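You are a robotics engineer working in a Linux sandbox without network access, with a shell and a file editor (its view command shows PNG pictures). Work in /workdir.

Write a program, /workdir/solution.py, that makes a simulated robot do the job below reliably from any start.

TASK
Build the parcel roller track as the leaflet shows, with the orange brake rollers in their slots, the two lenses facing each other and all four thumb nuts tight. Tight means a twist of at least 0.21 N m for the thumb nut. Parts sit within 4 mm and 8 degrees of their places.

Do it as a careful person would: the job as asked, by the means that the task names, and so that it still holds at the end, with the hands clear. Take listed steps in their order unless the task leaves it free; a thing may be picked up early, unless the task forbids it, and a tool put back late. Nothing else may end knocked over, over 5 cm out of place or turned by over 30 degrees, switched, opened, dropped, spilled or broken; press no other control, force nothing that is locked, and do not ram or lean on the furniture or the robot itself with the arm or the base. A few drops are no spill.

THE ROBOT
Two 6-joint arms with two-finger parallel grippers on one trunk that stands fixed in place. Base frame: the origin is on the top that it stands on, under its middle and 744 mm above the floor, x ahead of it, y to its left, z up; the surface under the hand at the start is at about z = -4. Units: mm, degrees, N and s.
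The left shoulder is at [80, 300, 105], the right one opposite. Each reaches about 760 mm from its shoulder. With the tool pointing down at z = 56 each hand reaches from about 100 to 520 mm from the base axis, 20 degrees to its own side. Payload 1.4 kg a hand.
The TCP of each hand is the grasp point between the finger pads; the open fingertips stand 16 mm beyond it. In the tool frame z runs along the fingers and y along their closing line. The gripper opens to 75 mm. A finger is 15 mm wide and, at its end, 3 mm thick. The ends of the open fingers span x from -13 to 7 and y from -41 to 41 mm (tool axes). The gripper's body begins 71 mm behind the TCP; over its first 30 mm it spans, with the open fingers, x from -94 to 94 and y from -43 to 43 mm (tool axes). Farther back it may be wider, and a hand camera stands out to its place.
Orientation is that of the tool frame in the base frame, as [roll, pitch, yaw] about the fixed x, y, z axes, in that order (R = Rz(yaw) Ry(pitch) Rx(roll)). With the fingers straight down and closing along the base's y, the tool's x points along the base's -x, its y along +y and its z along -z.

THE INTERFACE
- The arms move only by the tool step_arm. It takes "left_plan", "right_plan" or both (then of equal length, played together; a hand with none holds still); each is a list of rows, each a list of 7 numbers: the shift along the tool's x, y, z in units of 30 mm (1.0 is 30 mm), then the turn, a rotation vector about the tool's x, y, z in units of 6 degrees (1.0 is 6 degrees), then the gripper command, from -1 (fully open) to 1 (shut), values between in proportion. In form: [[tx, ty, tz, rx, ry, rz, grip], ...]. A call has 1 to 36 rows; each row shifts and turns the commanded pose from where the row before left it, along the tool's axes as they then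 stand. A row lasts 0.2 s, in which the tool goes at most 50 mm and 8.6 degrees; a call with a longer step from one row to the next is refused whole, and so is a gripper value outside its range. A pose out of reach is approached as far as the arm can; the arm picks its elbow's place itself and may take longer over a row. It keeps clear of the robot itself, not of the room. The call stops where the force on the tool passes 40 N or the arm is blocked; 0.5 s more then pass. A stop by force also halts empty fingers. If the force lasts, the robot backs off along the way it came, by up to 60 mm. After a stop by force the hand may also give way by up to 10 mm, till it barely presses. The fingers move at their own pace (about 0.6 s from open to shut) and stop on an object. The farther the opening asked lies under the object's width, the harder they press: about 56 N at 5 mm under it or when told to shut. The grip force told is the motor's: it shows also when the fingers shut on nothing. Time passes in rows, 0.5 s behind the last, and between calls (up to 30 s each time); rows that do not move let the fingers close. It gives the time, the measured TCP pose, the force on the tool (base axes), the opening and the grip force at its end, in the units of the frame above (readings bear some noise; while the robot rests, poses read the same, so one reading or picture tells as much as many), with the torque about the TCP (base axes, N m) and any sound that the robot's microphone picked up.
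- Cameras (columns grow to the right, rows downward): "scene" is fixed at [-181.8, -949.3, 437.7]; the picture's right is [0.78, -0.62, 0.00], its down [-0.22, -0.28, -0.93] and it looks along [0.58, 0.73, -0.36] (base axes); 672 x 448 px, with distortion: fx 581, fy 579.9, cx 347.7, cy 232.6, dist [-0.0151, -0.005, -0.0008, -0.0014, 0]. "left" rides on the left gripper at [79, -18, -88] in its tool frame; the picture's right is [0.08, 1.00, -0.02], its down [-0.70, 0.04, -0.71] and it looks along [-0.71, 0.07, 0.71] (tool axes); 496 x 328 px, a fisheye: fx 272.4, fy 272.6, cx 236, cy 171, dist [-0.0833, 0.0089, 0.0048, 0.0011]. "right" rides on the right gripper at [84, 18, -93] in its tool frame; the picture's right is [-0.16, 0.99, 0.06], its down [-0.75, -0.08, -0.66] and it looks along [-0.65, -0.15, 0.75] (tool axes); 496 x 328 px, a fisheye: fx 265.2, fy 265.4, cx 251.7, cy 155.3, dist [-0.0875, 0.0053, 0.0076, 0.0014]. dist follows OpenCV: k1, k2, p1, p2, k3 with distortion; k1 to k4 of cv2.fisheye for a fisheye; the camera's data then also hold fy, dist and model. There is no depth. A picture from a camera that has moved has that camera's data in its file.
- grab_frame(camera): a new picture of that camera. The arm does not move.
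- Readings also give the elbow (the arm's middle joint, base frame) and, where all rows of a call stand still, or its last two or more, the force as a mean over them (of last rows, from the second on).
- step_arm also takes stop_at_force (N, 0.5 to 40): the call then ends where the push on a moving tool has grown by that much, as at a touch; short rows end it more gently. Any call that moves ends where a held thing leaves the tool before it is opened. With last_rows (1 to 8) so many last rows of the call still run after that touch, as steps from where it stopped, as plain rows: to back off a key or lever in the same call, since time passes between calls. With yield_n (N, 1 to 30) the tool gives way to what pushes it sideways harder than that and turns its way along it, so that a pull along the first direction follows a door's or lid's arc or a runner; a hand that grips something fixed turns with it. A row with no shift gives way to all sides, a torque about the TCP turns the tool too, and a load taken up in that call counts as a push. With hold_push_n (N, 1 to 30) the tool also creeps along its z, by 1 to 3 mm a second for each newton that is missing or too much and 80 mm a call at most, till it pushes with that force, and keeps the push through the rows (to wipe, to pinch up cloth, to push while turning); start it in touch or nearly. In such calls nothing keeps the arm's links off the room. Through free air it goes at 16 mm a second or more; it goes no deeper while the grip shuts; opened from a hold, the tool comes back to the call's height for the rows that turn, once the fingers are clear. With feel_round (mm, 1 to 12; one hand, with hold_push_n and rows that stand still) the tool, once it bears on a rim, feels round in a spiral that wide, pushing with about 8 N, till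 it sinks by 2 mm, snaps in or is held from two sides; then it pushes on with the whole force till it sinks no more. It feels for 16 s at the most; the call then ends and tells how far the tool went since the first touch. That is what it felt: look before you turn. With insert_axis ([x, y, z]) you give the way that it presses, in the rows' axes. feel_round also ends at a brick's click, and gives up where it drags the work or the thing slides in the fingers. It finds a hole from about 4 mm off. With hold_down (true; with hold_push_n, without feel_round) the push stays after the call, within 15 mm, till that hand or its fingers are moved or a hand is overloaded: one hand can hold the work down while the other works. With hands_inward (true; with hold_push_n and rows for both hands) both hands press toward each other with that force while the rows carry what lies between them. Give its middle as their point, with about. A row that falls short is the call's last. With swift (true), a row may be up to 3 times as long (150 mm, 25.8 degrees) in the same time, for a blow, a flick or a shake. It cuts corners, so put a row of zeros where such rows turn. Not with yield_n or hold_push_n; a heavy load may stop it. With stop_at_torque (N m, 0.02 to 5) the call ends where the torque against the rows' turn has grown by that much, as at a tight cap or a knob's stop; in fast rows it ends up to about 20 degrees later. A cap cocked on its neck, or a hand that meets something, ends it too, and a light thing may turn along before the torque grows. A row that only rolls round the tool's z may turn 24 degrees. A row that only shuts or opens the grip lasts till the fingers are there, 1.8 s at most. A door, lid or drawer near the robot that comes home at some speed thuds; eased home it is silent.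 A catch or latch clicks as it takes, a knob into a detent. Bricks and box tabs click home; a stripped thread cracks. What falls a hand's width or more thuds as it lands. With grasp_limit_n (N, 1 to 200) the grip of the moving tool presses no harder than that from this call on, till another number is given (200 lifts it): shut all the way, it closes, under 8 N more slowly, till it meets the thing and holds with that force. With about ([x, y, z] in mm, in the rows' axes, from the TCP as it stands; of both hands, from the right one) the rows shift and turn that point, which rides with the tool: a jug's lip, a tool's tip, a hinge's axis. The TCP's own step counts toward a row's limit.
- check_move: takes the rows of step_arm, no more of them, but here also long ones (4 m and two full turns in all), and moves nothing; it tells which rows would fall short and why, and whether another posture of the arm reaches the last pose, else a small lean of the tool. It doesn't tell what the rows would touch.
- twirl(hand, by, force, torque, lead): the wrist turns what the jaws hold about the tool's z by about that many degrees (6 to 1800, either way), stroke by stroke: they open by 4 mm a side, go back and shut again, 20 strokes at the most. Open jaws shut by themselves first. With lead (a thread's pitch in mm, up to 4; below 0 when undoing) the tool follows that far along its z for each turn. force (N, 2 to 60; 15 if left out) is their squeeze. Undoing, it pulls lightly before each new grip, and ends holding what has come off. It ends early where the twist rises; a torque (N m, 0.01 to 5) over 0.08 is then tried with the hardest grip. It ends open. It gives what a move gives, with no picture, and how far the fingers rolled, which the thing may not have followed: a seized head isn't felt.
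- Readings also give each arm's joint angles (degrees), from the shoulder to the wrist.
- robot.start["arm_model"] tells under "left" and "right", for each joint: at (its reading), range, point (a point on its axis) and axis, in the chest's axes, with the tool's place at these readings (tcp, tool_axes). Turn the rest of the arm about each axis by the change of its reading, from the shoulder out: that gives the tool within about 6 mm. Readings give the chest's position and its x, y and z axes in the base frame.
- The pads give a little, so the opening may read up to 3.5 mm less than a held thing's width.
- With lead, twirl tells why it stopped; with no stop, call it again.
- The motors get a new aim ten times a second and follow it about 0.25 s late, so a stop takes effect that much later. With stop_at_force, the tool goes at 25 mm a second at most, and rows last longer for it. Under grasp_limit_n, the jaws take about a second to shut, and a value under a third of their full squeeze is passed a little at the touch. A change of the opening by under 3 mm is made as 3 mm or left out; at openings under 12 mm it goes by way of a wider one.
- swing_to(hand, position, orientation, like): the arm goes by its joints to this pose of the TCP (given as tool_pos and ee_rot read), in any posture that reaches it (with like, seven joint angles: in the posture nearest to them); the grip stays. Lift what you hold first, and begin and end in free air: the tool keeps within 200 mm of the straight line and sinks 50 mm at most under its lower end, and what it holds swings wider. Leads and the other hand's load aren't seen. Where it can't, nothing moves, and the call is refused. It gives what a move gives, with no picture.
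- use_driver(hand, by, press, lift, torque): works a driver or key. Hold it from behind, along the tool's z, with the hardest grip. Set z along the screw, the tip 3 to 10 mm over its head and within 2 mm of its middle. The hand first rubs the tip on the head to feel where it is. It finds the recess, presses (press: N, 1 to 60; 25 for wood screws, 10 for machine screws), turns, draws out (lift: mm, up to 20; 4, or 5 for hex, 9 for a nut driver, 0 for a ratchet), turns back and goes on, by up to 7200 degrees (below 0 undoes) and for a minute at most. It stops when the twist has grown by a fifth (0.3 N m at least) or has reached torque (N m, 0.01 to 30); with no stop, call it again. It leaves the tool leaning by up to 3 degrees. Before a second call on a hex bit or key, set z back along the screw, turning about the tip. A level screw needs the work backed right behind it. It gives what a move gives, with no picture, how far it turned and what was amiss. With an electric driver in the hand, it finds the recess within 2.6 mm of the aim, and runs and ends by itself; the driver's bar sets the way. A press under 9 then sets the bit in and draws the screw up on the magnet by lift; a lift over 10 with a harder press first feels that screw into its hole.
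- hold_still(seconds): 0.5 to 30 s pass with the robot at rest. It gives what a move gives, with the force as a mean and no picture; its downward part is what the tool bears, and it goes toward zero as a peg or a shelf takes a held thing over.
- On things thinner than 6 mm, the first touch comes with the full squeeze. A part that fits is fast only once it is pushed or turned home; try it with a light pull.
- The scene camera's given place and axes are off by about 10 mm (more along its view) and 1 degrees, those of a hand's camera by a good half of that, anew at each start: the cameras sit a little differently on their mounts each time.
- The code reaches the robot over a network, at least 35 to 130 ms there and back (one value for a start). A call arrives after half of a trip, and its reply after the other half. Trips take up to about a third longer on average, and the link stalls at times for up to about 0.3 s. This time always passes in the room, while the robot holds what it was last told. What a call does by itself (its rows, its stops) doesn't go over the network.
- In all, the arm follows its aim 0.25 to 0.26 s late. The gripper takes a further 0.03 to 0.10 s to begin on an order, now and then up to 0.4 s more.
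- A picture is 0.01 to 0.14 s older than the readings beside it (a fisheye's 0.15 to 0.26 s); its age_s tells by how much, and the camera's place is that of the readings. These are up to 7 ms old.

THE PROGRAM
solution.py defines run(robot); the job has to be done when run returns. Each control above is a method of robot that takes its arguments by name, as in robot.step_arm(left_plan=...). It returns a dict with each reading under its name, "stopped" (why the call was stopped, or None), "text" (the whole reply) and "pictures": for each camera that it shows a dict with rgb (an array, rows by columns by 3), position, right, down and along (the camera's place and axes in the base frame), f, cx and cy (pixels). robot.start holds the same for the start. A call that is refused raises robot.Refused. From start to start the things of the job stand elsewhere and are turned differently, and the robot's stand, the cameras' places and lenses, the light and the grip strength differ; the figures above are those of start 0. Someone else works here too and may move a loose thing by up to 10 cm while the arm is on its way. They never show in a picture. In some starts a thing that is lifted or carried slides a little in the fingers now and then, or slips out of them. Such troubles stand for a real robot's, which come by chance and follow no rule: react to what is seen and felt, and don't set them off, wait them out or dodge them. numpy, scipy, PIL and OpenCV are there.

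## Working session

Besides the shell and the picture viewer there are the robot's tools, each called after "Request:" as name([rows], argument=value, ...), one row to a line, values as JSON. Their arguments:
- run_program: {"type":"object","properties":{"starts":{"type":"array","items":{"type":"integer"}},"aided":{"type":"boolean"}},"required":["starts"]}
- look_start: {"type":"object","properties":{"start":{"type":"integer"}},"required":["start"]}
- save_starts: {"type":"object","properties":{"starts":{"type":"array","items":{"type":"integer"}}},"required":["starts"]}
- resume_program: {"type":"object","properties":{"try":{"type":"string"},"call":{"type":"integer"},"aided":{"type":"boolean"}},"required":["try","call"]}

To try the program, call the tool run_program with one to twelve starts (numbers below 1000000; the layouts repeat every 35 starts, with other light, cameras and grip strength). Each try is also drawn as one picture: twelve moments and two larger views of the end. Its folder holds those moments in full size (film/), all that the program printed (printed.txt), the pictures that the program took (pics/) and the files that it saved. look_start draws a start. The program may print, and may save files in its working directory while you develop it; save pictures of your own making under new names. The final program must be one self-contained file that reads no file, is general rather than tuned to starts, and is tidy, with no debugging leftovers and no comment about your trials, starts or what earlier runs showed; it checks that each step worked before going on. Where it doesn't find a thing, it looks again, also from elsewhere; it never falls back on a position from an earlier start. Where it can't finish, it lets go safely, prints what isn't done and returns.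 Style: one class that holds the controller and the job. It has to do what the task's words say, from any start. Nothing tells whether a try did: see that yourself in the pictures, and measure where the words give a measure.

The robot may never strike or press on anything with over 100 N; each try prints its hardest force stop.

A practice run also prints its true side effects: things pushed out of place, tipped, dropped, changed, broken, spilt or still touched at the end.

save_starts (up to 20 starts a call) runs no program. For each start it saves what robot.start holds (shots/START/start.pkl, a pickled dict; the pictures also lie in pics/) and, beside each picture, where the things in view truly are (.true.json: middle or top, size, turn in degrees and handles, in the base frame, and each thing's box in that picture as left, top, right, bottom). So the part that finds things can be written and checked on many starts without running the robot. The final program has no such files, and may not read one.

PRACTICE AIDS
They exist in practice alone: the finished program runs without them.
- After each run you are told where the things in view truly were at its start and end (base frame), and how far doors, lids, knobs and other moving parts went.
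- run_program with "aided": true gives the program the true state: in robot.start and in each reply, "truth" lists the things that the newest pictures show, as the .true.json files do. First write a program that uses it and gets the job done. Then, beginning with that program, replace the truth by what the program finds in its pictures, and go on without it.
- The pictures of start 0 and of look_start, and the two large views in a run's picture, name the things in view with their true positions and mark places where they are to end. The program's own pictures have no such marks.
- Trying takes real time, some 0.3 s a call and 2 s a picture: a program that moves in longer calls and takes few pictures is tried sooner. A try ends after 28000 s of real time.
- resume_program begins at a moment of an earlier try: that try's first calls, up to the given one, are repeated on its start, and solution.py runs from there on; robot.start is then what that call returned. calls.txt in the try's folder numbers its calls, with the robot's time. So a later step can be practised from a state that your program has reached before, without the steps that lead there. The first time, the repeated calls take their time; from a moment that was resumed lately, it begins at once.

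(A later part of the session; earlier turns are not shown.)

```bash
cd /workdir; cat src/50_plan.py src/70_job.py src/90_run.py
```

```text
    # ---- Choosing grips

    def grips(self, kind):
        """Ways to hold a part, as tool poses in its frame, and how awkward each is.

        Fingers that lean far over take a block higher up, to keep the camera off the bench.
        """
        fit, grips, costs = FITS[kind], [], []
        for side, shift, tilt in product(fit.sides, fit.shifts, TILTS):
            height = fit.height + (kind in BLOCKS) * max(abs(tilt) - 42, 0) / 2
            pads = pose(turn=rot([0, 0, side])) @ pose(self.size * np.array([shift, 0, height]), rot([0, 180 + tilt, 0]))
            grips.append(pads @ pose([0, 0, fit.depth - FINGER[0][0]]))
            costs.append((tilt / 22) ** 2 + abs(shift) / 9 + 8 * (side % 90 > 0))
        return np.array(grips), np.array(costs)

    @staticmethod
    def cornerwise(grips):
        """Which grips take a block by two corners. They hold only if the fingers meet these squarely."""
        return np.abs(grips[..., :2, 1]).sum(-1) > 1.2

    def variants(self, kind, taking=False):
        """Turns that leave a part the same, and their costs.

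        When it is taken, the closing fingers may also square it a little, and may meet a nut higher up.
        """
        fit, turns, costs = FITS[kind], [], []
        axis = np.array([kind in (*BEAMS, "nut"), 0, 1.5 * (kind in BLOCKS)])
        skews = (0, -7, 7, -14, 14) if taking and axis.any() else [0]
        middle = pose([0, 0, fit.height * self.size])
        for yaw, spin, skew, lift in product(fit.yaws, fit.spins, skews, (0, 2.5) if taking and kind == "nut" else [0]):
            turns.append(middle @ pose([0, 0, lift], rot([0, 0, yaw]) @ rot(skew * axis + [spin, 0, 0])) @ inverse(middle))
            costs.append((spin / 10) ** 2 + (skew / 6) ** 2 + lift / 2)
        return np.array(turns), np.array(costs)

    def room(self, hand, part, tools, opening):
        """The gap that an open hand has at tool poses and on the way up from them."""
        points, lifts = self.hand_points(hand, opening), np.array([pose([0, 0, lift]) for lift in (0, 20)])
        postures = self.posture_for(hand, self.eased(hand, lifts[:, None] @ tools)).reshape(-1, 6)
        gaps = self.clearance(hand, postures, points, [part], OTHER[hand], floor=False, limit=12).reshape(2, -1).min(0)
        tips = apply(np.linalg.inv(tools) @ self.where(self.base), self.size * (TIPS - (0, 0, KIT.post_w)))
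        gaps = np.minimum(gaps, distance_to(finger_mesh(round(opening)), tips).min(1) - KIT.post_w)
        heights = apply(tools, points)[..., 2] - self.bench - np.interp(points[:, 2], (-60, 16), (5, 0.5))
        return np.where(heights.min(1) > 0, gaps, -1)

    def guard_gap(self, hand, postures, opening):
        """How far the robot itself takes an open hand to be from the zones round its foot."""
        arm = self.arm[hand]
        points = apply(self.links(hand, postures - self.mean[arm.offsets])[-1], self.hand_points(hand, opening)) - arm.foot
        return np.min([np.linalg.norm(points - np.clip(points, *core), axis=2) - radius for *core, radius in GUARD], (0, 2))

    def effort(self, hand, part, tools, rise, spare):
        """How near the arm comes to its limits and to other things at tool poses and above them; infinite where it can't.

        Poses like those at which a hand has snagged cost more.
        """
        postures, opening = self.posture_for(hand, tools), FITS[part.kind].width * self.size + spare
        leeway, raised = self.leeway(hand, postures), self.eased(hand, pose([0, 0, rise]) @ tools)
        leans = np.degrees(np.linalg.norm(raised[..., 2] - tools[..., 2], axis=-1))
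        costs, able = np.full(leeway.shape, np.inf), (leeway > 1.5) & (self.leeway(hand, self.posture_for(hand, raised)) > 1)
        if able.any():
            gaps = self.room(hand, part, tools[able], opening)
            costs[able] = 9 * np.exp(-leeway[able] / 4) + (leans[able] / 2) ** 2 + np.where(gaps > 0, 7 * np.exp(-gaps / 4), np.inf)
            costs[able] += 22 * np.exp(-self.guard_gap(hand, postures[able], opening) / 7)
        for snag in self.snags:
            costs += 8 * np.exp(-np.square((tools - snag) / [0.5, 0.5, 0.5, 30]).sum((-2, -1)))
        return costs

    def ways(self, part, frame, rise=25.0, spare=8.0, taking=False):
        """For each hand and grip, the least cost of holding a part at a pose, and the variant of the pose that has it."""
        (turns, extra), grips = self.variants(part.kind, taking), self.grips(part.kind)[0]
        costs = np.array([self.effort(hand, part, frame @ turns[:, None] @ grips, rise, spare) for hand in HANDS])
        costs += np.outer(extra, np.where(self.cornerwise(grips), 20, 1))
        return Record(costs=costs.min(1), turns=turns[costs.argmin(1)])

    def ways_off(self, part):
        return self.ways(part, self.where(part), taking=True)

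    def ways_in(self, part, seat):
        """A grip across a block's corners won't do for putting it in, and one that leans far over hides the seat from the camera.

        Where the neighbours seem to leave no room, they are counted on to give way within their play.
        """
        grips = self.grips(part.kind)[0]
        leans = np.degrees(np.arccos(-grips[:, 2, 2]))
        for spare in (3, 0, -4):
            ways = self.ways(part, self.seat_pose(seat), FITS[part.kind].entry * self.size + 10, spare)
            ways.costs += np.where(self.cornerwise(grips), np.inf, (np.maximum(leans - 26, 0) / 3) ** 2)
            if ways.costs.min() < 20:
                break
        return ways

    def ways_from(self, hand):
        """The ways in which the other hand can take a part out of this one, each with the posture to offer it in."""
        arm, part, taker = self.arm[hand], self.arm[hand].held, OTHER[hand]
        turns, grips = self.variants(part.kind)[0], self.grips(part.kind)[0]
        hold, points = inverse(self.tool(hand)) @ self.where(part), self.hand_points(taker, 2 * FITS[part.kind].width)
        offers = self.random.uniform(*0.85 * LIMITS, (60000, 6))
        tools = self.stand(hand) @ self.links(hand, offers)[-1]
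        fit = np.flatnonzero((np.clip(tools[:, :3, 3], *MEETING) == tools[:, :3, 3]).all(1))
        fit = fit[self.clearance(hand, offers[fit], resting=taker) > 35]
        offers, tools = offers[fit], tools[fit]
        ways = Record(costs=np.full((2, len(grips)), np.inf), turns=np.zeros((2, len(grips), 4, 4)), postures={})
        for turn, (number, grip) in product(turns, enumerate(grips)):
            reach, choice = hold @ turn @ grip, (HANDS.index(taker), number)
            gap = min(distance_to(body.mesh, apply(reach, points)).min() for body in (arm.fingers, arm.hull[6], arm.hull[7]))
            postures = self.posture_for(taker, np.array([tools @ reach @ pose([0, 0, -70]), tools @ reach]))
            leeway = self.leeway(taker, postures).min(0)
            costs = 9 * np.exp(-leeway / 6) + 2 * (tools @ reach - tools)[:, 2, 2] ** 2 + 30 * np.exp(-gap / 15)
            best = np.argsort(costs)[:min(20, np.sum((leeway > 4) & (gap > 20)))]
            if len(best) and len(best := best[self.clearance(taker, postures[0, best], points, [part], hand) > 35]):
                if costs[best[0]] < ways.costs[choice]:
                    ways.costs[choice], ways.turns[choice], ways.postures[choice] = costs[best[0]], turn, offers[best[0]]
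                    self.gaps = getattr(self, "gaps", {}) | {choice: (gap, leeway[best[0]], len(fit))}  # DEV
        return ways

    def transfer(self, part, seat, take, put):
        """The best hand and grip for both taking a part and putting it down."""
        grips, awkward = self.grips(part.kind)
        costs = take.costs + put.costs + awkward
        best = np.unravel_index(costs.argmin(), costs.shape)
        return Record(part=part, seat=seat, cost=costs[best], hand=HANDS[best[0]], grip=grips[best[1]], choice=best,
                      take=take.turns[best], put=put.turns[best], aside=np.eye(4), misses=[], watchers=[HANDS[best[0]]])

    def distances(self, points, skip=None):
        """About how far points lie from the nearest thing."""
        return np.min([distance_to(thing.mesh, apply(inverse(place), points) / self.scale_of(thing))
                       for thing, place in self.scenery() if thing is not skip], 0)

    def bare(self, part, frame, margin):
        """Whether a part at a pose would stay a margin away from all other things."""
        return self.distances(apply(frame, self.size * lattice(part.mesh.low, part.mesh.high, 20)), part).min() > margin

    def taking_cost(self, part, frame):
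        return (self.ways(part, frame, taking=True).costs + self.grips(part.kind)[1]).min()

    def eases(self, part, stroke, limit):
        """Whether sliding a part by a few strokes meets nothing and leads to where taking it costs less than a limit."""
        frame = self.where(part)
        for _ in range(8):
            if not self.bare(part, frame := stroke @ frame, 8):
                break
            if self.taking_cost(part, frame) < limit:
                return True
        return False

    def spots(self, part):
        """Bare places on the bench, among the kit's own, where a part can be set down."""
        for _ in range(3000):
            place = self.random.dirichlet(np.full(len(self.extent), 0.2)) @ self.extent
            yaw = yaw_of(self.where(self.base)) + self.random.normal(0, 8 if part.kind in BEAMS else 90)
            spot = Record(parent=None, local=pose([*place, -part.mesh.low[2] * self.size], rot([0, 0, yaw])))
            if place[0] > 110 and self.bare(part, self.seat_pose(spot), 25):
                yield spot

    def relay(self, part, take, put, limit):
        """The move to the best place for setting a part down and taking it anew; None if all cost more than a limit."""
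        best = None
        for number, spot in enumerate(islice(self.spots(part), 60)):
            there = self.ways(part, self.seat_pose(spot))
            move = self.transfer(part, spot, take, there)
            cost = move.cost + self.transfer(part, None, there, put).cost
            if cost < limit:
                limit, best = cost, move
                best.total = cost  # DEV
            if best and number > 20:
                break
        return best

    def next_move(self, parts, takes, seats):
        """Shares out parts among their seats, given the ways to take them. Returns the easiest move, which may end at a relay place."""
        puts = [self.ways_in(parts[0], seat) for seat in seats]
        moves = [[self.transfer(part, seat, take, put) for seat, put in zip(seats, puts)] for part, take in zip(parts, takes)]
        costs = np.minimum([[move.cost for move in row] for row in moves], 30)
        row, column = min(zip(*linear_sum_assignment(costs ** 2)), key=lambda pair: costs[pair])
        move = moves[row][column]
        if move.cost > 16 and np.isfinite(takes[row].costs).any():
            move = self.relay(move.part, takes[row], puts[column], move.cost - 6) or move
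        return move

    def loose(self, kind):
        return [part for part in self.parts if part.kind in (kind, FALLEN.get(kind)) and part.parent is None]

    def seats(self, brake_slots):
        """Where the parts go, in the base plate's frame at size 1 and in the leaflet's order."""
        k = KIT
        rollers = [("brake" if slot in brake_slots else "roller",
                    pose([(slot - 3.5) * k.pitch, 0, k.axis], rot([0, 0, 90]))) for slot in range(8)]
        steps = [[("rail", pose([0, y, k.plate])) for y in (k.stud_y, -k.stud_y)],
                 [seat for seat in rollers if seat[0] == "roller"], [seat for seat in rollers if seat[0] == "brake"],
                 [("bar", pose([0, y, k.plate + 34])) for y in (k.stud_y, -k.stud_y)],
                 [("nut", pose([x, y, k.thread])) for x in (-k.stud_x, k.stud_x) for y in (k.stud_y, -k.stud_y)],
                 [("reflector", pose([k.post_x, k.post_y, k.post_top - FITS["reflector"].entry], rot([0, 0, -90]))),
                  ("sensor", pose([k.post_x, -k.post_y, k.post_top - FITS["sensor"].entry], rot([0, 0, 90]))),
                  ("stop", pose([k.pocket_x, 0, k.plate], rot([0, 0, 90])))]]
        return [[Record(kind=kind, parent=self.base, local=local, part=None, done=False) for kind, local in step] for step in steps]

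    def seat_pose(self, seat):
        if seat.parent is None:
            return pose([0, 0, self.bench]) @ seat.local
        return self.where(seat.parent) @ pose(self.size * seat.local[:3, 3], seat.local[:3, :3])

    # ---- The job

    def advance(self, step):
        """Does the next piece of work of one of the leaflet's steps. What has dropped on the track is taken first."""
        seats = [seat for seat in step if not seat.done]
        kind = seats[0].kind
        seats = [seat for seat in seats if seat.kind == kind]
        for seat in seats:
            if seat.part:
                self.tighten(seat)
                return
        if len(self.loose(kind)) < len(seats):
            self.search_for(kind, len(seats) - len(self.loose(kind)))
        if not (parts := self.loose(kind)):
            raise Trouble(f"no {kind} is seen")
        parts = [part for part in parts if self.propped(part.kind, part.local)] or parts
        if upright := [part for part in parts if part.kind == kind]:
            if kind in BLOCKS:
                self.face_lens(upright[0])
            move = self.next_move(upright, [self.ways_off(part) for part in upright], seats)
            self.say("==", kind, move.hand, move.cost, move.grip[:3, 2], move.grip[:3, 3], self.where(move.part)[:2, 3], "to", move.seat.local[:2, 3], bool(move.seat.parent), "t", self.reply["t"])  # DEV
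            if kind == "nut" and self.rake(move.part):
                return
            self.pick(move)
        elif kind in BLOCKS:
            move = self.tip_up(parts[0], seats[0])
        else:
            move = self.stand_up(parts[0], seats)
        if move.seat.parent:
            self.place(move)
        else:
            self.set_down(move)

    def unload(self, hand):
        """Sets down what a hand holds at the handiest of many bare places. What may have rolled or tipped is sought afresh."""
        part = self.arm[hand].held
        moves = [Record(hand=hand, part=part, seat=spot, put=put, aside=np.eye(4))
                 for spot, put in product(islice(self.spots(part), 120), self.variants(part.kind)[0])]
        costs = self.effort(hand, part, np.array([self.aim(move, 0) for move in moves]), 25, 8) if moves else []
        if not np.isfinite(costs).any():
            raise Trouble(f"there is no place to set the {part.kind} down")
        self.set_down(moves[costs.argmin()])
        if part.kind not in UPRIGHTS:
            self.lose(part, "was set down, to be sought afresh")

    def free_hands(self):
        """Sets down whatever the hands hold, opens them and lifts them clear."""
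        for hand, arm in self.arm.items():
            if arm.held:
                self.rise(hand, 45)
                self.unload(hand)
            elif self.tool(hand)[2, 3] < 110:
                self.set_grip(hand, arm.width + 7)
                self.rise(hand, 50)

    def build(self):
        """Works through the leaflet. After a mishap it frees the hands and takes the work up again, as long as that gets on."""
        mishaps, most = 0, 0
        while mishaps < 12:
            try:
                if self.steps:
                    self.free_hands()
                else:
                    self.survey()
                for step in self.steps:
                    while not all(seat.done for seat in step):
                        self.checkpoint(step[0].kind)  # DEV
                        self.advance(step)
                return
            except (Trouble, self.robot.Refused) as trouble:
                self.say("TROUBLE", trouble)  # DEV
                print("Mishap:", trouble)
                done = sum(seat.done for seat in sum(self.steps, []))
                mishaps, most = 1 + mishaps * (done <= most), max(done, most)

    def finish(self):
        """Takes the hands away and tells what isn't done."""
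        for action in (self.free_hands, lambda: self.rest("left"), lambda: self.rest("right")):
            with suppress(Trouble, self.robot.Refused):
                action()
        undone = [seat.kind for seat in sum(self.steps, []) if not seat.done] if self.steps else ["everything"]
        print("Not done: " + ", ".join(undone) if undone else "The track is built.")


def run(robot):
    job = Job(robot)
    try:
        job.build()
    finally:
        job.finish()
```

```bash
cd /workdir; sed -n 1,260p src/60_handle.py
```

```text
    # ---- Handling

    def set_grip(self, hand, width, wait=True):
        arm = self.arm[hand]
        arm.grip = float(np.clip(1 - 2 * width / FULL_OPENING, -1, 1))
        if wait:
            self.order("step_arm", **{hand + "_plan": [[0] * 6 + [arm.grip]] * 3})

    def shut(self, hand, force=200):
        self.arm[hand].grip = 1.0
        self.order("step_arm", **{hand + "_plan": [[0] * 6 + [1.0]] * 6}, grasp_limit_n=force)

    def go(self, hand, posture):
        """Travels to a posture, with the other arm at rest."""
        self.rest(OTHER[hand])
        self.travel(hand, posture)

    def rest(self, hand):
        if np.abs(self.posture(hand) - REST[hand]).max() > 8:
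            self.travel(hand, REST[hand])

    def above(self, hand, tool, most):
        """The posture as high over a tool pose as the arm reaches, up to a given height."""
        postures = self.posture_for(hand, self.eased(hand, np.array([pose([0, 0, lift]) @ tool for lift in np.arange(most, -1, -3)])))
        postures = postures[np.isfinite(postures[:, 0])]
        if not len(postures):
            raise Trouble(f"out of the {hand} arm's reach")
        return postures[0]

    def rise(self, hand, height):
        self.glide(hand, pose([0, 0, height]) @ self.tool(hand), step=6, free=False)

    def press(self, hand, push):
        self.follow(hand, [self.posture(hand)], rest=3, free=False, push=push)

    def settle(self, hand, goal, point, weights, tolerance, tries, free=True):
        goal = self.eased(hand, goal)
        for _ in range(tries):
            if np.linalg.norm(weights * self.miss(hand, goal, point)) < tolerance:
                break
            self.steer(hand, goal, point, weights, free)

    def confirm(self, hand, part):
        """Looks whether a part that no hand holds is about where it is thought to be.

        A beam looks alike all along, so one that has moved is sought afresh from where its ends show.
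        """
        before = self.where(part)
        self.look(hand, part)
        if part.parent is self.base:
            self.follow_base(hand)
        if part.share == 0:
            self.look(hand, part)
        if part.share == 0 or part.kind in BEAMS and part.parent is None and self.moved(part, before) > 7:
            self.lose(part)

    def opening(self, hand, part, tools, width):
        """How far to open round a part: wide where there is room, since the hand sways, else halfway to the next thing."""
        narrow, wide = (self.effort(hand, part, tools, 0, spare)[0] for spare in (8, 36))
        if wide < narrow + 0.3:
            return width + 30
        return width + np.clip(4 + np.nan_to_num(self.room(hand, part, tools, width + 8)[0]), 7, 16)

    def pick(self, move):
        hand, part = move.hand, move.part
        arm, width = self.arm[hand], FITS[part.kind].width * self.size * np.sqrt(1 + self.cornerwise(move.grip))

        def aim(lift=0.0):
            return pose([0, 0, lift]) @ self.where(part) @ move.take @ move.grip

        if np.isinf(move.cost):
            self.lose(part, "can't be taken from where it lies")
        self.set_grip(hand, self.opening(hand, part, aim()[None], width), wait=False)
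        self.snags.append(aim())  # till it has worked
        self.go(hand, self.above(hand, aim(), 65))
        self.confirm(hand, part)
        for _ in range(3):
            self.glide(hand, aim(part.mesh.high[2] * self.size - move.grip[2, 3] + 22))
            self.confirm(hand, part)
            self.settle(hand, aim(self.tool(hand)[2, 3] - aim()[2, 3]), PADS, np.array([0.6, 0.6, 0.3, 0.1, 0.1, 0.3]), 1.0, tries=3)
            self.glide(hand, aim(), step=5, free=False)
            self.settle(hand, aim(), PADS, np.array([1, 1, 0.8, 0.3, 0.3, 0.6]), 1.3, tries=4)
            self.say("at grip", part.share, self.miss(hand, aim(), PADS))  # DEV
            if np.linalg.norm(self.miss(hand, aim(), PADS)[:3]) < 3.5:
                break
        else:
            self.lose(part, "can't be reached by the fingers")
        self.shut(hand)
        self.say("width", arm.width, width)  # DEV
        if part.kind in ROLLERS and arm.width > width + 0.5:  # a fingertip has caught a rib of the rack as well
            self.set_grip(hand, width + 14)
            self.settle(hand, aim(3), PADS, np.array([0.6, 0.6, 1, 0.3, 0.3, 0.3]), 1.0, tries=4)
            self.shut(hand)
            self.say("RIB", arm.width, self.miss(hand, aim(), PADS))  # DEV
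        if not -4.5 < arm.width - width < (0.5 if part.kind in ROLLERS else 4):
            self.lose(part, "isn't gripped squarely")
        self.snags.pop()
        if part.kind == "bar" and arm.width > width + 0.35:
            part.kind, part.mesh = FALLEN["bar"], self.meshes[FALLEN["bar"]]
            raise Trouble("the bar lies on its side")
        self.take_over(move)
        self.rise(hand, 50)
        self.look(hand)
        self.say("held", part.share, self.mean[part.delta])  # DEV

    def stand_up(self, beam, seats):
        """Lifts a fallen beam and passes it to the other hand, which takes it by its sides. Returns that hand's move."""
        take, kind = self.ways_off(beam), seats[0].kind
        self.pick(self.transfer(beam, None, take, take))
        giver, taker = beam.parent, OTHER[beam.parent]
        self.recast(beam, kind)
        try:
            ways = self.ways_from(giver)
            move = self.next_move([beam], [ways], seats)
            if np.isinf(move.cost):
                raise Trouble(f"the {kind} can't be passed on")
            self.say("== pass", kind, move.hand, move.cost, move.grip[:3, 2], move.grip[:3, 3], self.gaps[move.choice], ways.postures[move.choice], bool(move.seat.parent))  # DEV
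            self.go(giver, ways.postures[move.choice])
            self.receive(move)
        finally:
            if self.arm[giver].held:
                self.recast(beam, FALLEN[kind])
            idle = taker if self.arm[giver].held else giver
            self.set_grip(idle, self.arm[idle].width + 18)
            self.glide(idle, self.tool(idle) @ pose([0, 0, -70]))
        return move

    def tip_up(self, block, seat):
        """Lifts a fallen block with the fingers aslant, so that they can stand it on a bare place. Returns that move."""
        self.find_foot(block)
        self.recast(block, seat.kind)
        try:
            if not (move := self.relay(block, self.ways_off(block), self.ways_in(block, seat), np.inf)):
                raise Trouble(f"the {seat.kind} can't be stood up")
            self.say("== tip", seat.kind, move.hand, move.cost, move.grip[:3, 2], self.where(block)[:2, 3], move.seat.local[:2, 3])  # DEV
            self.pick(move)
        finally:
            if block.parent is None:
                self.recast(block, FALLEN[seat.kind])
        return move

    def receive(self, move):
        """Takes a beam out of the other hand."""
        hand, beam = move.hand, move.part
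        width = FITS[beam.kind].width * self.size

        def aim(back):
            return self.where(beam) @ move.take @ move.grip @ pose([0, 0, -back])

        start = self.above(hand, aim(70), 0)
        self.say("meet", start, self.clearance(hand, start[None]))  # DEV
        if self.clearance(hand, start[None])[0] < 10:
            raise Trouble("the arms are in each other's way")
        self.set_grip(hand, 2 * width, wait=False)
        self.travel(hand, start)
        for back in (60, 40):
            self.glide(hand, aim(back))
            self.look(hand, beam)
            self.say("offered", beam.share, self.mean[beam.delta])  # DEV
        if not beam.share:
            raise Trouble(f"the {beam.kind} isn't seen in the other hand")
        self.glide(hand, aim(0), step=5, free=False)
        self.look(hand, beam)
        self.settle(hand, aim(0), PADS, np.array([1, 1, 1, 0.3, 0.3, 0.3]), 1.3, tries=4)
        self.say("at grip", beam.share, self.mean[beam.delta], self.miss(hand, aim(0), PADS))  # DEV
        self.shut(hand)
        self.say("width", self.arm[hand].width, width)  # DEV
        if abs(self.arm[hand].width - width) > 3 or np.linalg.norm(self.miss(hand, aim(0), PADS)[:3]) > 5:
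            raise Trouble(f"the {beam.kind} isn't gripped squarely")
        self.arm[OTHER[hand]].held = None
        self.take_over(move)

    def rake(self, nut):
        """Draws a nut that is hard to take toward a handier place, if there is one. Tells whether it did.

        The shut fingers reach out aslant over its far edge. Their stroke is too short to roll it over.
        """
        if (now := self.taking_cost(nut, self.where(nut))) < 7.5:
            return False
        hand = self.nearer(self.where(nut)[:3, 3])[0]
        x, y, _ = self.where(nut)[:3, 3] - self.arm[hand].foot
        angles = box(range(-60, 61, 4), np.r_[113:118, 119:150:3], (-98, -90, -82, 82, 90, 98))
        edge = pose(self.size * nut.mesh.high * (1, 0, 1) + (3, 0, 0))
        tools = np.array([pose(turn=rot([0, 0, np.degrees(np.arctan2(y, x)) + yaw])) @ edge
                          @ pose(turn=rot([0, pitch, 0]) @ rot([0, 0, roll])) for yaw, pitch, roll in angles])

        def aims(lift):
            return pose(apply(self.where(nut), [0, 0, lift])) @ tools @ pose([-2.5, 0, -FINGER[0][0]])

        costs = self.effort(hand, nut, aims(0), 20, -FITS["nut"].width * self.size)
        costs += np.abs(np.abs(angles) - (0, 150, 90)) @ (0.1, 0.25, 0.4)
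        while np.isfinite(costs[best := costs.argmin()]):
            stroke = pose(-20 * unit(tools[best, :3, 2] * (1, 1, 0)))
            if self.eases(nut, stroke, min(now - 3, 13)):
                break
            costs[angles[:, 0] == angles[best, 0]] = np.inf
        else:
            return False
        self.say("== rake", hand, angles[best], costs[best], self.where(nut)[:2, 3], self.reply["t"])  # DEV
        self.set_grip(hand, 0, wait=False)
        self.go(hand, self.above(hand, aims(0)[best], 45))
        self.confirm(hand, nut)
        self.glide(hand, aims(14)[best])
        self.confirm(hand, nut)
        self.settle(hand, aims(10)[best], PADS, np.array([0.6, 0.6, 0.3, 0.1, 0.1, 0.1]), 0.8, tries=4)
        self.glide(hand, aims(-2)[best], step=3, free=False)
        self.press(hand, 2)
        self.say("on nut", self.miss(hand, aims(0)[best], PADS))  # DEV
        self.glide(hand, stroke @ self.tool(hand), step=3, free=False, push=1.5)
        self.say("raked", self.miss(hand, stroke @ aims(0)[best], PADS))  # DEV
        self.rise(hand, 45)
        before = self.where(nut)
        self.attach(nut, None, pose([0, 0, -self.bench]) @ stroke @ before, self.lying("nut", 2))
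        if not self.rematch(self.snap(hand), nut, (0, 6, 12, 20)) or self.moved(nut, before) < 5:
            self.lose(nut, "didn't follow the fingers")
        return True

    def take_over(self, move):
        """Lets a part ride on the hand that has shut on it, centred and squared by the pads."""
        part, meant = move.part, move.grip[:3, :3].T
        found = inverse(self.tool(move.hand)) @ self.where(part) @ self.variants(part.kind)[0]
        turns = rotvec(found[:, :3, :3] @ meant.T)
        off = turns[np.linalg.norm(turns, axis=1).argmin()]
        centre, turn = self.size * np.array([0, 0, FITS[part.kind].height]), rot([0, off[1], 0]) @ meant
        self.attach(part, move.hand, pose(apply(found[0], centre) * (1, 0, 1) - turn @ centre, turn), np.zeros(6))
        self.allow_slip(part, [1, 0.6, 1, 0.7 + 0.2 * abs(off[0]), 1.5, 0.5 + 0.2 * abs(off[2])])
        self.arm[move.hand].held = part
        self.loosen(self.arm[move.hand].bias, [0.6, 0.2, 0.6, 0.5, 0.4, 0.1], keep=0.0)

    def hold(self, move):
        return inverse(self.tool(move.hand)) @ self.where(move.part)

    def aim(self, move, lift):
        """The tool's pose that has the held part so high over its seat."""
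        over = pose([0, 0, lift]) @ self.seat_pose(move.seat) @ move.aside @ move.put
        return self.eased(move.hand, over @ inverse(self.hold(move)))

    def ends(self, part):
        return np.outer([-0.92, 0.92], [part.mesh.high[0] * self.size, 0, 0])

    def offsets(self, move):
        """How far both ends of a part are from where they belong."""
        ends = self.ends(move.part)
        return apply(self.where(move.part), ends) - apply(self.seat_pose(move.seat) @ move.put, ends)

    def pin(self, move):
        """Notes that both ends of the held part are guided by the studs."""
        (frame, slopes), (_, below) = self.frame(move.part), self.frame(self.base)
        rows = [adjoint(pose(-end))[:2] @ (slopes - below) for end in apply(frame, self.ends(move.part))]
        self.observe(np.vstack(rows), -self.offsets(move)[:, :2].ravel(), np.full(4, 0.5))

    def watch(self, move):
        """Brings the free hand to where it sees an end of the held part and its seat from the side. Tells whether it could."""
        hand, part, sight = OTHER[move.hand], move.part, self.where(self.arm[move.hand].camera)[:3, 2]
        far, near = sorted(apply(self.where(part), self.ends(part)), key=lambda point: SIDE[hand] * point[1])
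        across = np.degrees(np.arctan2(sight[1], sight[0])) + self.random.normal([90, -90], 15)
        for view in ((near, 190, 35), (near, 270, 35), (near, 190, 55), (near, 270, 55), (far, 270, 55), (far, 350, 45)):
            if shot := self.view([hand], *view, across):
                if part.kind in BEAMS and part.share:
```

```bash
cd /workdir; sed -n 260,492p src/60_handle.py; diff tmp/src_v12/40_survey.py src/40_survey.py | head -120
```

```text
                if part.kind in BEAMS and part.share:
                    self.slide(shot, part)
                return True
        return False

    def line_up(self, move, lift, tolerance, tries, free=True):
        """Steers the held part to a height over its seat, minding most what the seat leaves least room for."""
        lever = np.radians(move.part.mesh.high[0])
        weights = np.array([1, 1, 0.3, *[max(0.3 * lever, 0.4)] * 2, 0.05 if move.part.kind == "nut" else max(lever, 0.3)])
        self.settle(move.hand, self.aim(move, lift), self.hold(move)[:3, 3], weights, tolerance, tries, free)

    def sunk(self, move, lift):
        """Whether the held part has come down to about a height right over its seat, at once or after another nudge."""
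        for nudges in (0, 1):
            self.line_up(move, lift, 0, nudges, free=False)
            for hand in move.watchers:
                self.look(hand)
            self.show(f"sunk{lift:.0f}", move)  # DEV
            offsets = self.offsets(move)
            if np.linalg.norm(offsets[:, :2].mean(0)) > 7:
                break
            if offsets[:, 2].max() < lift + 4:
                return True
        return False

    def guess_seat(self, move):
        """Where beside its estimate the seat most likely is, given the places where the part has come down without going in."""
        draws = self.random.normal(size=(200, 3))
        asides = np.array([pose([x, y, 0], rot([0, 0, turn / 5])) for x, y, turn in draws])
        gaps = apply(asides @ move.put, self.ends(move.part))[:, None] - move.misses
        odds = (1 - 0.8 * np.exp(-0.7 * np.square(gaps[..., :2]).sum(3).max(2))).prod(1) * np.exp(-0.3 * np.square(draws).sum(1))
        return asides[odds.argmax()]

    def engage(self, move, attempt):
        """Lines the held part up over its seat and lowers it till the seat guides it. Tells whether it went in."""
        hand, part = move.hand, move.part
        entry, bottom = FITS[part.kind].entry * self.size, NUT.start * self.size * (part.kind == "nut")
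        move.aside = self.guess_seat(move) if move.misses else np.eye(4)
        self.glide(hand, self.aim(move, entry + 9), step=5, free=not attempt)
        self.look(hand)
        self.follow_base(hand)
        self.show("near", move)  # DEV
        if part.kind in (*BEAMS, "stop") and not attempt or attempt % 3 == 2:
            move.watchers = [hand, OTHER[hand]][:1 + self.watch(move)]
            self.show(f"watch{len(move.watchers)}", move)  # DEV
        self.line_up(move, entry + 4, 1.2, 3)
        for watcher in move.watchers:
            self.look(watcher)
        self.line_up(move, entry + 4, 0.8, 6)
        self.show("set", move)  # DEV
        self.line_up(move, entry - 3, 0, 1, free=False)
        self.show("in", move)  # DEV
        for depth in (7, 16)[:1 + (part.kind in BEAMS)]:
            self.glide(hand, self.aim(move, max(entry - depth, bottom)), step=3, free=False)
            if not self.sunk(move, max(entry - depth, bottom)):
                move.misses.append(apply(inverse(self.seat_pose(move.seat)) @ self.where(part), self.ends(part)))
                return False
        return True

    def bottom_out(self, move):
        """Lowers the part that its seat guides and presses it home. Tells whether it went all the way down.

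        A bar is kept outward within its play on the studs, to pass the ends of the rollers' barrels.
        """
        hand, bottom = move.hand, NUT.start * self.size * (move.part.kind == "nut")
        if move.part.kind in BEAMS:
            self.pin(move)
        move.aside = pose([0, 2.5 * np.sign(move.seat.local[1, 3]) * (move.part.kind == "bar"), 0])
        for push, tolerance in ((4, 2.5), (8, 3), (14, 4.9 * self.size if bottom else 4)):
            self.glide(hand, self.aim(move, bottom - 2), step=5, free=False)
            self.press(hand, push)
            self.look(hand)
            self.show("down", move)  # DEV
            heights = self.offsets(move)[:, 2] - bottom
            if heights.mean() < tolerance and heights.max() < tolerance + 2:
                return True
        return False

    def centre(self, move):
        """Slides a roller in its slots till its barrel leaves room for both bars. While it sticks, the aim runs farther ahead."""
        for tries in range(5):
            shift = (inverse(self.seat_pose(move.seat)) @ self.where(move.part))[0, 3]
            self.say("axial", shift)  # DEV
            if abs(shift) < 1.1:
                break
            move.aside = pose([-shift * (tries > 0), 0, 0]) @ move.aside
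            self.line_up(move, 1, 0, 1, free=False)
            self.look(move.hand)

    def let_go(self, move):
        hand, part = move.hand, move.part
        width = max(FITS[part.kind].width * self.size, self.arm[hand].width)
        gap = np.nan_to_num(self.room(hand, part, self.tool(hand)[None], width)[0])
        self.arm[hand].held = None
        self.set_grip(hand, width + np.clip(gap + 1, 4, 12))
        height = NUT.start * (part.kind == "nut" and move.seat.parent is not None)
        self.attach(part, move.seat.parent, pose([0, 0, height]) @ move.seat.local, np.zeros(6))
        self.doubt(part, 1.5)
        self.rise(hand, 55)
        self.confirm(hand, part)

    def set_down(self, move):
        """Leaves the held part on the bench."""
        self.go(move.hand, self.above(move.hand, self.aim(move, 0), 45))
        self.look(move.hand)
        self.glide(move.hand, self.aim(move, 8), step=6)
        self.glide(move.hand, self.aim(move, -2), step=3, free=False)
        self.press(move.hand, 4)
        self.let_go(move)

    def place(self, move):
        """Puts the held part into its seat. What sits on the studs isn't lifted again, since it would jam."""
        hand, part, seat = move.hand, move.part, move.seat
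        self.go(hand, self.above(hand, self.aim(move, FITS[part.kind].entry * self.size), 30))
        self.look(hand)
        self.follow_base(hand)
        self.show("hover", move)  # DEV
        for attempt in range(9):
            placed = self.engage(move, attempt) and (self.bottom_out(move) or part.kind in BEAMS)
            self.doubt(self.base, 0.4)
            if placed:
                break
        else:
            self.snags.append(self.aim(move, 0))
            raise Trouble(f"the {part.kind} doesn't go in")
        if part.kind in ROLLERS:
            self.centre(move)
        self.let_go(move)
        self.say("after", attempt, part.share, self.mean[part.delta], "base", self.mean[self.base.delta])  # DEV
        seat.part = part
        self.inspect(seat)
        seat.done = part.kind != "nut"

    def inspect(self, seat):
        """Makes sure that a part sits in its seat, looking from more sides while that is in doubt. If not, it counts as loose.

        How deep an upright part has gone shows only from the side.
        """
        part, ends = seat.part, self.ends(seat.part)
        heading, limits = yaw_of(self.where(part)) + np.array([0, 180]), (6, 6, 16) if part.kind == "nut" else (4.5, 3.3, 3.3)

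        def seated():
            return (np.abs(apply(inverse(self.seat_pose(seat)) @ self.where(part), ends) - ends) < limits).all()

        if part.kind not in UPRIGHTS and seated():
            return
        for bearing in (55, -55, 90, 25):
            middle = apply(self.where(part), [0, 0, part.mesh.high[2] / 2])
            self.view(self.nearer(middle), middle, 200, 35, heading + bearing, part)
            self.say("inspect", part.share, self.mean[part.delta])  # DEV
            if part.share != 0 and seated():
                return
        self.attach(part, None, pose([0, 0, -self.bench]) @ self.where(part), np.ones(6))
        seat.part, seat.done = None, False
        raise Trouble(f"the {part.kind} doesn't sit right")

    # ---- Screwing

    def plan_strokes(self, seat):
        """The hand, the grip and the run of clockwise angles that turn a nut farthest in one go.

        In a narrow place it makes do with less room and shorter strokes.
        """
        (grips, awkward), yaws = self.grips("nut"), np.arange(0, -360, -5)
        tools = self.seat_pose(seat) @ np.array([pose(turn=rot([0, 0, yaw])) for yaw in yaws]) @ grips[:, None]
        for limit, least in ((7, 12), (11, 9), (20, 5)):
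            options = []
            for hand, number in product(HANDS, np.flatnonzero(awkward < 1)):
                blocked = np.flatnonzero(np.tile(self.effort(hand, seat.part, tools[number], 12, NUT.spare) > limit, 2))
                first, count = blocked[np.diff(blocked).argmax()] + 1, np.diff(blocked).max() - 1
                options.append((count * (1 - awkward[number] / 8), hand, grips[number], first, count))
            _, hand, grip, first, count = max(options, key=lambda option: option[0])
            if count >= least:
                return hand, grip, -5.0 * np.arange(first, first + count)
        raise Trouble("no hand can turn the nut")

    def wrench(self, hand, postures):
        """Turns on in small steps with a hard grip, unless the nut still runs freely. Tells whether it is tight."""
        self.shut(hand)
        shift, twist = self.arm[hand].joints - self.posture(hand), 0.0
        for step, posture in enumerate(postures[1:] - postures[0] + self.posture(hand)):
            self.send(hand, posture[None] + shift + 0.8 * FRICTION * np.clip((posture - self.posture(hand)) / 0.2, -1, 1))
            twist = max(twist, abs(self.reply[hand + "_torque"][2]))
            self.say("wrench", self.reply[hand + "_torque"], self.reply[hand + "_ft_force"], posture - self.posture(hand))  # DEV
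            if twist > NUT.tight or step > 3 and twist < NUT.snug:
                break
        return twist > NUT.tight

    def tighten(self, seat):
        """Runs a nut down its stud in strokes, with a grip so light that it slips before the thread is harmed."""
        nut, (hand, grip, run) = seat.part, self.plan_strokes(seat)
        opening, turned, snug = FITS["nut"].width * self.size + NUT.spare, 0.0, False
        self.say("== strokes", hand, grip[:3, 2], run[[0, -1]])  # DEV

        def height():
            return self.where(nut)[2, 3] - self.seat_pose(seat)[2, 3]

        def tools(yaws):
            lift = np.clip(height(), 0, NUT.start * self.size + 3) + 2
            return self.seat_pose(seat) @ np.array([pose([0, 0, lift], rot([0, 0, yaw])) for yaw in yaws]) @ grip

        def path(yaws):
            postures = self.posture_for(hand, self.eased(hand, tools(yaws)))
            return postures[np.isfinite(postures[:, 0])]

        self.set_grip(hand, opening, wait=False)
        self.go(hand, self.above(hand, tools(run)[0], 40))
        self.confirm(hand, nut)
        self.glide(hand, tools(run)[0], step=5)
        while not seat.done and turned < 2 * 360 * NUT.start / NUT.pitch:
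            self.settle(hand, tools(run)[0], PADS, np.array([1, 1, 0.7, 0.2, 0.2, 0.05]), 1.2, tries=3)
            if snug or height() < 1.5:
                seat.done = self.wrench(hand, path(np.arange(run[0], run[-1], -2.5)[:30]))
            if not seat.done:
                self.shut(hand, NUT.squeeze)
                first = np.linalg.norm(tools(run)[:, :3, 0] - self.tool(hand)[:3, 0], axis=1).argmin()
                stroke = np.linspace(run[first], run[-1], int((run[first] - run[-1]) / 7.5) + 2)
                snug = not self.follow(hand, path(stroke[1:]), rest=0, free=False, push=2, stop_at_torque=NUT.snug)
                turned += run[0] - run[-1]
                self.say("stroke", snug, turned, self.miss(hand, tools(run)[-1], PADS), self.arm[hand].width)  # DEV
            self.follow(hand, [self.posture(hand)], rest=0, free=False)
            self.set_grip(hand, opening)
            if not seat.done:
                last = np.linalg.norm(tools(run)[:, :3, 0] - self.tool(hand)[:3, 0], axis=1).argmin()
                self.follow(hand, path(np.linspace(run[last], run[0], int((run[0] - run[last]) / 7.5) + 2)), free=False)
                self.anchor(hand, self.arm[hand].aim)
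            self.loosen(nut.delta, [0, 0, 0.7, 0, 0, 0])
            self.doubt(self.base, 0.2)
            self.confirm(hand, nut)
            self.say("  nut", nut.share, height(), self.mean[self.base.delta])  # DEV
        self.rise(hand, 45)
        if not seat.done:
            raise Trouble("a nut doesn't get tight")
67a68
>         on_track = self.steps and kind in (*BEAMS, *ROLLERS)  # these show even where they have dropped on it
69c70
<             if part.parent is None:
---
>             if SIGNS[part.kind].layer == sign.layer or part.parent is None and not (on_track and part is self.base):
129c130,144
<         return self.new_thing(kind, None, local, self.lying(kind))
---
>         return self.new_thing(kind, None, local, np.add(self.lying(kind), self.propped(kind, local) * np.array([3, 3, 4, 5, 1.5, 1])))
> 
>     @staticmethod
>     def propped(kind, local):
>         """Whether a loose part at a pose lies on something other than the bench or its rack."""
>         return local[2, 3] > SIGNS[kind].lift + 4
> 
>     def dropped(self, kind, local):
>         """Where a part comes to rest from over a level pose: pitched so that its middle lies lowest on what is under it."""
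>         shape, levels, slopes = self.meshes[kind], np.arange(60.0), np.linspace(-0.4, 0.4, 161)
>         xs = self.size * np.linspace(shape.low[0], shape.high[0], 40)
>         solid = self.distances(apply(pose([0, 0, -local[2, 3]]) @ local, box(xs, [0], levels))).reshape(len(xs), -1) < 0
>         middles = ((solid * levels).max(1) - np.outer(slopes, xs)).max(1)
>         pitch = np.degrees(np.arctan(slopes[middles.argmin()]))
>         return pose([*local[:2, 3], middles.min() - shape.low[2] * self.size], local[:3, :3] @ rot([0, -pitch, 0]))
139c154
<         Once the work has begun, a part may have left its rack for the bare bench. A fallen beam may face either way.
---
>         Once the work has begun, a part may have dropped anywhere. A fallen part may face either way.
149a165,168
>         def lies(kind, local):
>             turns = [pose(turn=rot([0, 0, yaw])) for yaw in {0, 180 * (kind in FALLEN.values())}]
>             return [lie @ turn for lie in ([local, self.dropped(kind, local)] if self.steps else [local]) for turn in turns]
> 
151,153c170
<             drops = {0, (SIGNS[kind].lift + self.meshes[kind].low[2]) * self.size * bool(self.steps and kind in RACKS)}
<             lies = [pose([0, 0, -drop], rot([0, 0, yaw])) for drop in drops for yaw in {0, 180 * (kind in FALLEN.values())}]
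<             trials += [max((trial(kind, fit, local @ lie) for lie in lies), key=attrgetter("score"))
---
>             trials += [max((trial(kind, fit, lie) for lie in lies(kind, local)), key=attrgetter("score"))
326c343
<         A fallen rail is told by its outline, a fallen bar only by its width between the fingers.
---
>         A fallen rail or block is told by its outline, a fallen bar only by its width between the fingers.
328c345
<         kinds = [kind, FALLEN[kind]] if kind == "rail" else [kind]
---
>         kinds = [kind, FALLEN[kind]] if kind in ("rail", *BLOCKS) else [kind]
337a355,374
>     def find_foot(self, block):
>         """Looks at an end of a fallen block and turns its model the right way round: the foot has a dark socket."""
>         for distance in (170, 170, 220, 220, 270, 270):
>             middle, heading = apply(self.where(block), [0, 0, 12]), yaw_of(self.where(block))
>             if (shot := self.view(self.nearer(middle), middle, distance, 35, [heading, heading + 180], block)) and block.share:
>                 frame = inverse(self.where(self.arm[shot.hand].camera)) @ self.where(block)
>                 facing = unit(inverse(frame)[:3, 3])[0]
>                 face = self.size * box([25 * np.sign(facing)], (-8.5, 0, 8.5), (3.5, 12, 20.5))
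>                 light = self.sample(shot, "light", self.project(shot.lens, apply(frame, face))[None])[0]
>                 self.say("foot", block.share, facing, light - np.median(light))  # DEV
>                 if abs(facing) > 0.5:
>                     if (light[4] < np.median(light) - 0.15) == (facing > 0):
>                         self.turn_model(block, 180)
>                     return
>         self.lose(block, "can't be seen from either end")
> 
>     def turn_model(self, part, yaw):
>         local = part.local @ nudge(self.mean[part.delta]) @ pose(turn=rot([0, 0, yaw]))
>         self.attach(part, None, local, self.lying(part.kind, 1.0))
> 
343,344c380
<                 local = block.local @ nudge(self.mean[block.delta]) @ pose(turn=rot([0, 0, 90 * best]))
<                 self.attach(block, block.parent, local, self.lying(block.kind, 1.0))
---
>                 self.turn_model(block, 90 * best)
```

```bash
cd /workdir; cat dev/tipb.py; cut -c1-170 runs/059_start3/say.txt | tail -50; echo; cut -c1-170 runs/059_start14/say.txt | sed -n 14,58p
```

```text
def main(j):
    place = Job.place; j.survey(); j.steps = [j.steps[5][:2]]; hit = set(); R = np.random.default_rng(int(j.size * 1e4))
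    def place2(self, move):
        if move.part.kind not in hit:
            hit.add(move.part.kind); h = move.hand; F = self.where(move.part); H = self.hold(move); F[2, 3] = self.bench + 22
            for a in R.permutation([0, 90, 180, 270]):
                T = F @ pose(turn=rot(rot([0, 0, a]) @ [40, 0, 0])) @ inverse(H); q = self.posture_for(h, T)
                if np.isfinite(q[0]) and self.clearance(h, q[None])[0] > 5:
                    self.glide(h, T); self.set_grip(h, 60); self.glide(h, T @ pose([0, 0, -55])); self.say('TIPPED', move.part.kind, a); self.shut(h); break
        place(self, move)
    Job.place = place2
    j.build(); j.finish()
118 leaflet [588.16  51.22   1.21 391.97] 0.27225056
118 leaflet [ 624.93 -786.71    2.68  392.75] 0.2120818
121 lens 3 0.8 [ 0.    0.    3.31 -3.46]
121 == reflector left 1.47 [ 0.    0.1  -0.99] [-0.   -0.73 41.4 ] [198.19 506.74] to [-185.   69.] True t 253.1
127 at grip 0.84 [-0.16  0.31  0.1   0.27 -0.07  0.35]
128 width 22.1 22.96
130 held 0.95 [-0.51  1.5  -0.93 -0.71  0.42  0.11]
133 TIPPED reflector 90
136 TROUBLE the reflector isn't where it should be
145 find [('reflector', 0.32), ('fallen reflector', 0.18)]
150 lens 0 0.74 [-4.94 -1.77  0.25 -0.34]
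153 lens 2 0.88 [-4.94 -1.77  2.1  -0.91]
153 == reflector left 1.46 [ 0.  0. -1.] [-0.   -0.   41.44] [193.46 503.93] to [-185.   69.] True t 331.9
159 at grip 0.79 [-0.56  0.53  1.25  0.25  0.12  0.1 ]
160 width 22.1 22.96
162 held 0.9 [-0.31  2.03 -0.73 -0.71  0.19  0.12]
165 hover [-1.1 -1.7 50.1 -1.1 -1.9 50.1] sd 0.7 sh [0.85 0.49] [-0.4  2.2 -1.1 -0.9  0.3  0. ] [-0.2 -0.3  0. ] [-1.2, 0.6, -1.5]
167 near [ 0.9  1.8 29.7  0.9  1.7 29.7] sd 0.7 sh [0.84 0.36] [-0.4  2.2 -1.1 -1.   0.3  0.1] [-0.2 -0.3  0. ] [2.0, -1.5, 0.2]
170 set [-0.2  0.  23.9 -0.2  0.3 24.4] sd 0.8 sh [0.92 0.52] [-0.3  2.3 -1.3 -0.8  0.2 -0. ] [-0.2 -0.3 -0. ] [0.3, 0.1, -0.5]
171 in [ 0.   0.  18.5  0.   0.6 19.3] sd 0.9 sh [0.92 0.52] [-0.3  2.3 -1.3 -0.8  0.2 -0. ] [-0.2 -0.3 -0. ] [1.2, -0.5, 0.4]
173 sunk14 [-0.2 -1.4 13.9 -0.2 -1.2 13.9] sd 0.7 sh [0.89 0.52] [-0.3  2.5 -1.5 -1.1  0.1  0. ] [-0.2 -0.4 -0. ] [0.5, 0.0, -0.4]
176 down [-0.3 -1.3 -1.4 -0.3 -1.4 -1.4] sd 0.7 sh [0.86 0.56] [-0.3  2.6 -1.6 -1.1  0.1  0.1] [-0.2 -0.4 -0. ] [0.5, -0.5, 1.7]
179 after 0 0.94 [-0.07 -0.47 -0.56 -0.8   0.2   0.4 ] base [ 0.34 -0.79  0.    0.    0.    5.3 ]
182 inspect 0.99 [-0.1  -0.73 -0.13 -0.87  0.14  0.17]
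185 lens 1 0.73 [ 0.   -5.73 -6.93 -0.15]
188 lens 3 0.91 [ 0.   -5.73 -7.15 -1.97]
188 == sensor left 1.39 [-0. -0. -1.] [ 0.    0.   41.44] [373.34 495.38] to [-185.  -69.] True t 394.7
196 at grip 0.83 [ 0.43 -0.4   0.2   0.71  0.31  0.58]
197 width 22.1 22.96
199 held 0.98 [ 0.29 -1.62 -0.48  0.36 -0.3  -0.03]
202 TIPPED sensor 270
204 TROUBLE the sensor isn't where it should be
213 find []
296 find [('sensor', 0.66), ('fallen sensor', 0.19)]
299 lens 0 0.88 [ 0.33  0.    0.   -1.64]
302 lens 0 0.86 [ 0.33  0.    0.   -3.44]
305 lens 0 0.84 [ 1.48  0.    0.   -4.81]
308 lens 0 0.9 [ 1.89  0.    0.   -6.04]
308 == sensor left 1.52 [-0. -0. -1.] [ 0.   0.  41.4] [373.84 500.24] to [-185.  -69.] True t 612.7
317 at grip 0.83 [-0.12 -0.23 -1.16  1.51  0.62 -0.59]
318 width 22.1 22.93
320 held 0.9 [ 0.21 -1.75 -0.7   0.86 -0.1   0.31]
323 hover [-1.2 -1.3 49.  -1.2 -1.5 49. ] sd 0.7 sh [0.97 0.44] [ 0.3 -1.7 -1.   1.1 -0.2  0.4] [ 0.2 -0.3 -0. ] [0.1, 0.2, 0.7]
325 near [-0.3 -0.4 31.1 -0.3 -0.5 31.2] sd 0.7 sh [0.95 0.36] [ 0.3 -1.7 -1.2  1.3 -0.3  0.5] [ 0.2 -0.3 -0. ] [0.3, 0.1, 0.1]
333 set [ 0.   0.6 25.9  0.   0.1 25.6] sd 1.0 sh [0.95 0.43] [ 0.3 -1.8 -1.3  1.1 -0.3  0.5] [ 0.2 -0.3 -0. ] [0.7, -0.8, -0.7]
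334 in [-0.4  1.2 21.  -0.4  0.2 20.2] sd 1.0 sh [0.95 0.43] [ 0.3 -1.8 -1.3  1.1 -0.3  0.5] [ 0.2 -0.3 -0. ] [-1.9, -0.1, -1.0]
336 sunk14 [ 0.   0.2 15.3  0.   0.3 15.4] sd 0.7 sh [0.97 0.37] [ 0.3 -1.9 -1.3  1.2 -0.3  0.5] [ 0.2 -0.3 -0. ] [1.1, -1.5, 0.3]
339 down [ 0.1 -1.1 -1.1  0.1 -1.2 -1.1] sd 0.7 sh [0.92 0.41] [ 0.4 -1.9 -1.4  1.2 -0.3  0.5] [ 0.2 -0.3 -0. ] [0.8, -0.6, -0.4]
342 after 0 1.0 [ 0.24  0.27 -0.24  0.19 -0.5   0.83] base [-0.79 -0.4   0.    0.    0.    5.42]
345 inspect 0.99 [ 0.11  0.26 -0.32  0.19 -0.38  0.65]

90 calibrate left 0.64 [105.04  -3.54] [0.37 4.96]
93 calibrate left 0.43 [105.4   -3.31] [0.33 4.75]
96 calibrate left 0.42 [105.72  -3.84] [0.28 4.69]
99 calibrate left 0.52 [105.75  -4.8 ] [0.26 4.64]
104 calibrate right 0.49 [105.77  -4.23] [0.24 4.15]
107 calibrate right 0.52 [105.79  -3.84] [0.23 4.07]
110 calibrate right 0.52 [105.82  -2.99] [0.23 4.03]
113 calibrate right 0.53 [105.87  -3.74] [0.22 4.  ]
116 calibrate right 0.52 [105.95  -3.95] [0.21 3.98]
118 leaflet [ 521.34 -102.75  -17.6   414.26] 0.2235909
118 leaflet [ 335.68 -870.98  -13.76  422.51] 0.1843139
121 lens 3 0.97 [ 0.    0.03 -4.9  -1.53]
124 lens 0 0.73 [-0.47  4.34 -4.9  -1.53]
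124 == reflector left 3.23 [-0.   -0.31 -0.95] [ 0.    2.16 44.83] [557.56 418.83] to [-185.   69.] True t 257.4
133 at grip 0.82 [-0.44 -0.07 -0.62  0.15  0.35 -0.06]
134 width 24.6 25.45
136 held 0.99 [ 0.41 -0.12 -1.4   0.54 -0.14  0.36]
139 TIPPED reflector 90
141 TROUBLE the reflector isn't where it should be
150 find [('reflector', 0.56), ('fallen reflector', 0.26)]
153 lens 3 0.9 [ 0.    0.   -2.55 -0.98]
156 lens 1 0.79 [ 0.    5.69 -8.55 -0.98]
156 == reflector left 3.06 [-0.   -0.31 -0.95] [ 0.    2.16 44.87] [545.31 425.48] to [-185.   69.] True t 319.9
163 at grip 0.8 [ 0.1   0.2  -1.48 -0.07 -0.07  0.07]
164 width 24.6 25.47
166 held 0.99 [ 0.54 -0.97 -0.44  0.24 -0.35  0.2 ]
169 hover [-0.  -0.8 54.3 -0.  -1.  52.5] sd 0.7 sh [0.84 0.68] [ 0.6 -1.  -0.6  0.4 -0.4  0.3] [ 0.4 -0.2 -0. ] [0.2, -0.7, -1.0]
171 near [-0.2 -0.5 33.3 -0.2 -0.5 33. ] sd 0.7 sh [0.87 0.72] [ 0.7 -0.8 -0.5  0.3 -0.4  0.5] [ 0.4 -0.1 -0. ] [0.1, -0.9, -1.3]
173 set [ 0.2 -0.2 28.7  0.1 -0.4 28.6] sd 0.7 sh [0.9  0.71] [ 0.7 -1.  -0.6  0.2 -0.5  0.6] [ 0.4 -0.2  0. ] [0.1, -0.7, -0.6]
174 in [ 0.2  0.1 22.7  0.  -0.4 23. ] sd 0.8 sh [0.9  0.71] [ 0.7 -1.  -0.6  0.2 -0.5  0.6] [ 0.4 -0.2  0. ] [-1.0, -0.8, -0.4]
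176 sunk16 [-0.1  0.4 17.8 -0.2  0.2 17.9] sd 0.7 sh [0.91 0.7 ] [ 0.9 -1.  -0.6  0.5 -0.6  0.7] [ 0.5 -0.2 -0. ] [1.0, 0.1, 0.6]
179 down [0.  0.1 0.5 0.  0.2 0.5] sd 0.7 sh [0.96 0.73] [ 1.  -1.2 -0.7  0.3 -0.8  0.7] [ 0.5 -0.2 -0. ] [0.6, -0.9, 1.4]
182 after 0 0.88 [ 0.28  0.16 -0.1  -0.6   0.03 -0.18] base [-1.41  9.62  0.    0.    0.    1.42]
185 inspect 0.66 [ 0.24  0.27  0.53 -0.55  0.06 -0.48]
185 == sensor left 1.44 [ 0.    0.1  -0.99] [-0.   -0.73 45.18] [444.95 235.42] to [-185.  -69.] True t 366.2
191 at grip 0.78 [ 0.26  0.07  1.06 -0.1  -0.2  -0.38]
192 width 24.6 25.48
194 held 0.92 [-0.69  0.74 -0.73 -0.41  0.48  0.01]
197 TIPPED sensor 270
199 TROUBLE the sensor isn't where it should be
208 find [('fallen sensor', 0.42), ('sensor', 0.03)]
211 foot 0.76 0.66 [-0.08  0.11  0.32 -0.04  0.    0.28 -0.26 -0.08  0.17]
211 TROUBLE the sensor can't be stood up
216 foot 0.79 0.8 [-0.6   0.    0.3  -0.55  0.13  0.38 -0.79 -0.05  0.28]
216 TROUBLE the sensor can't be stood up
```

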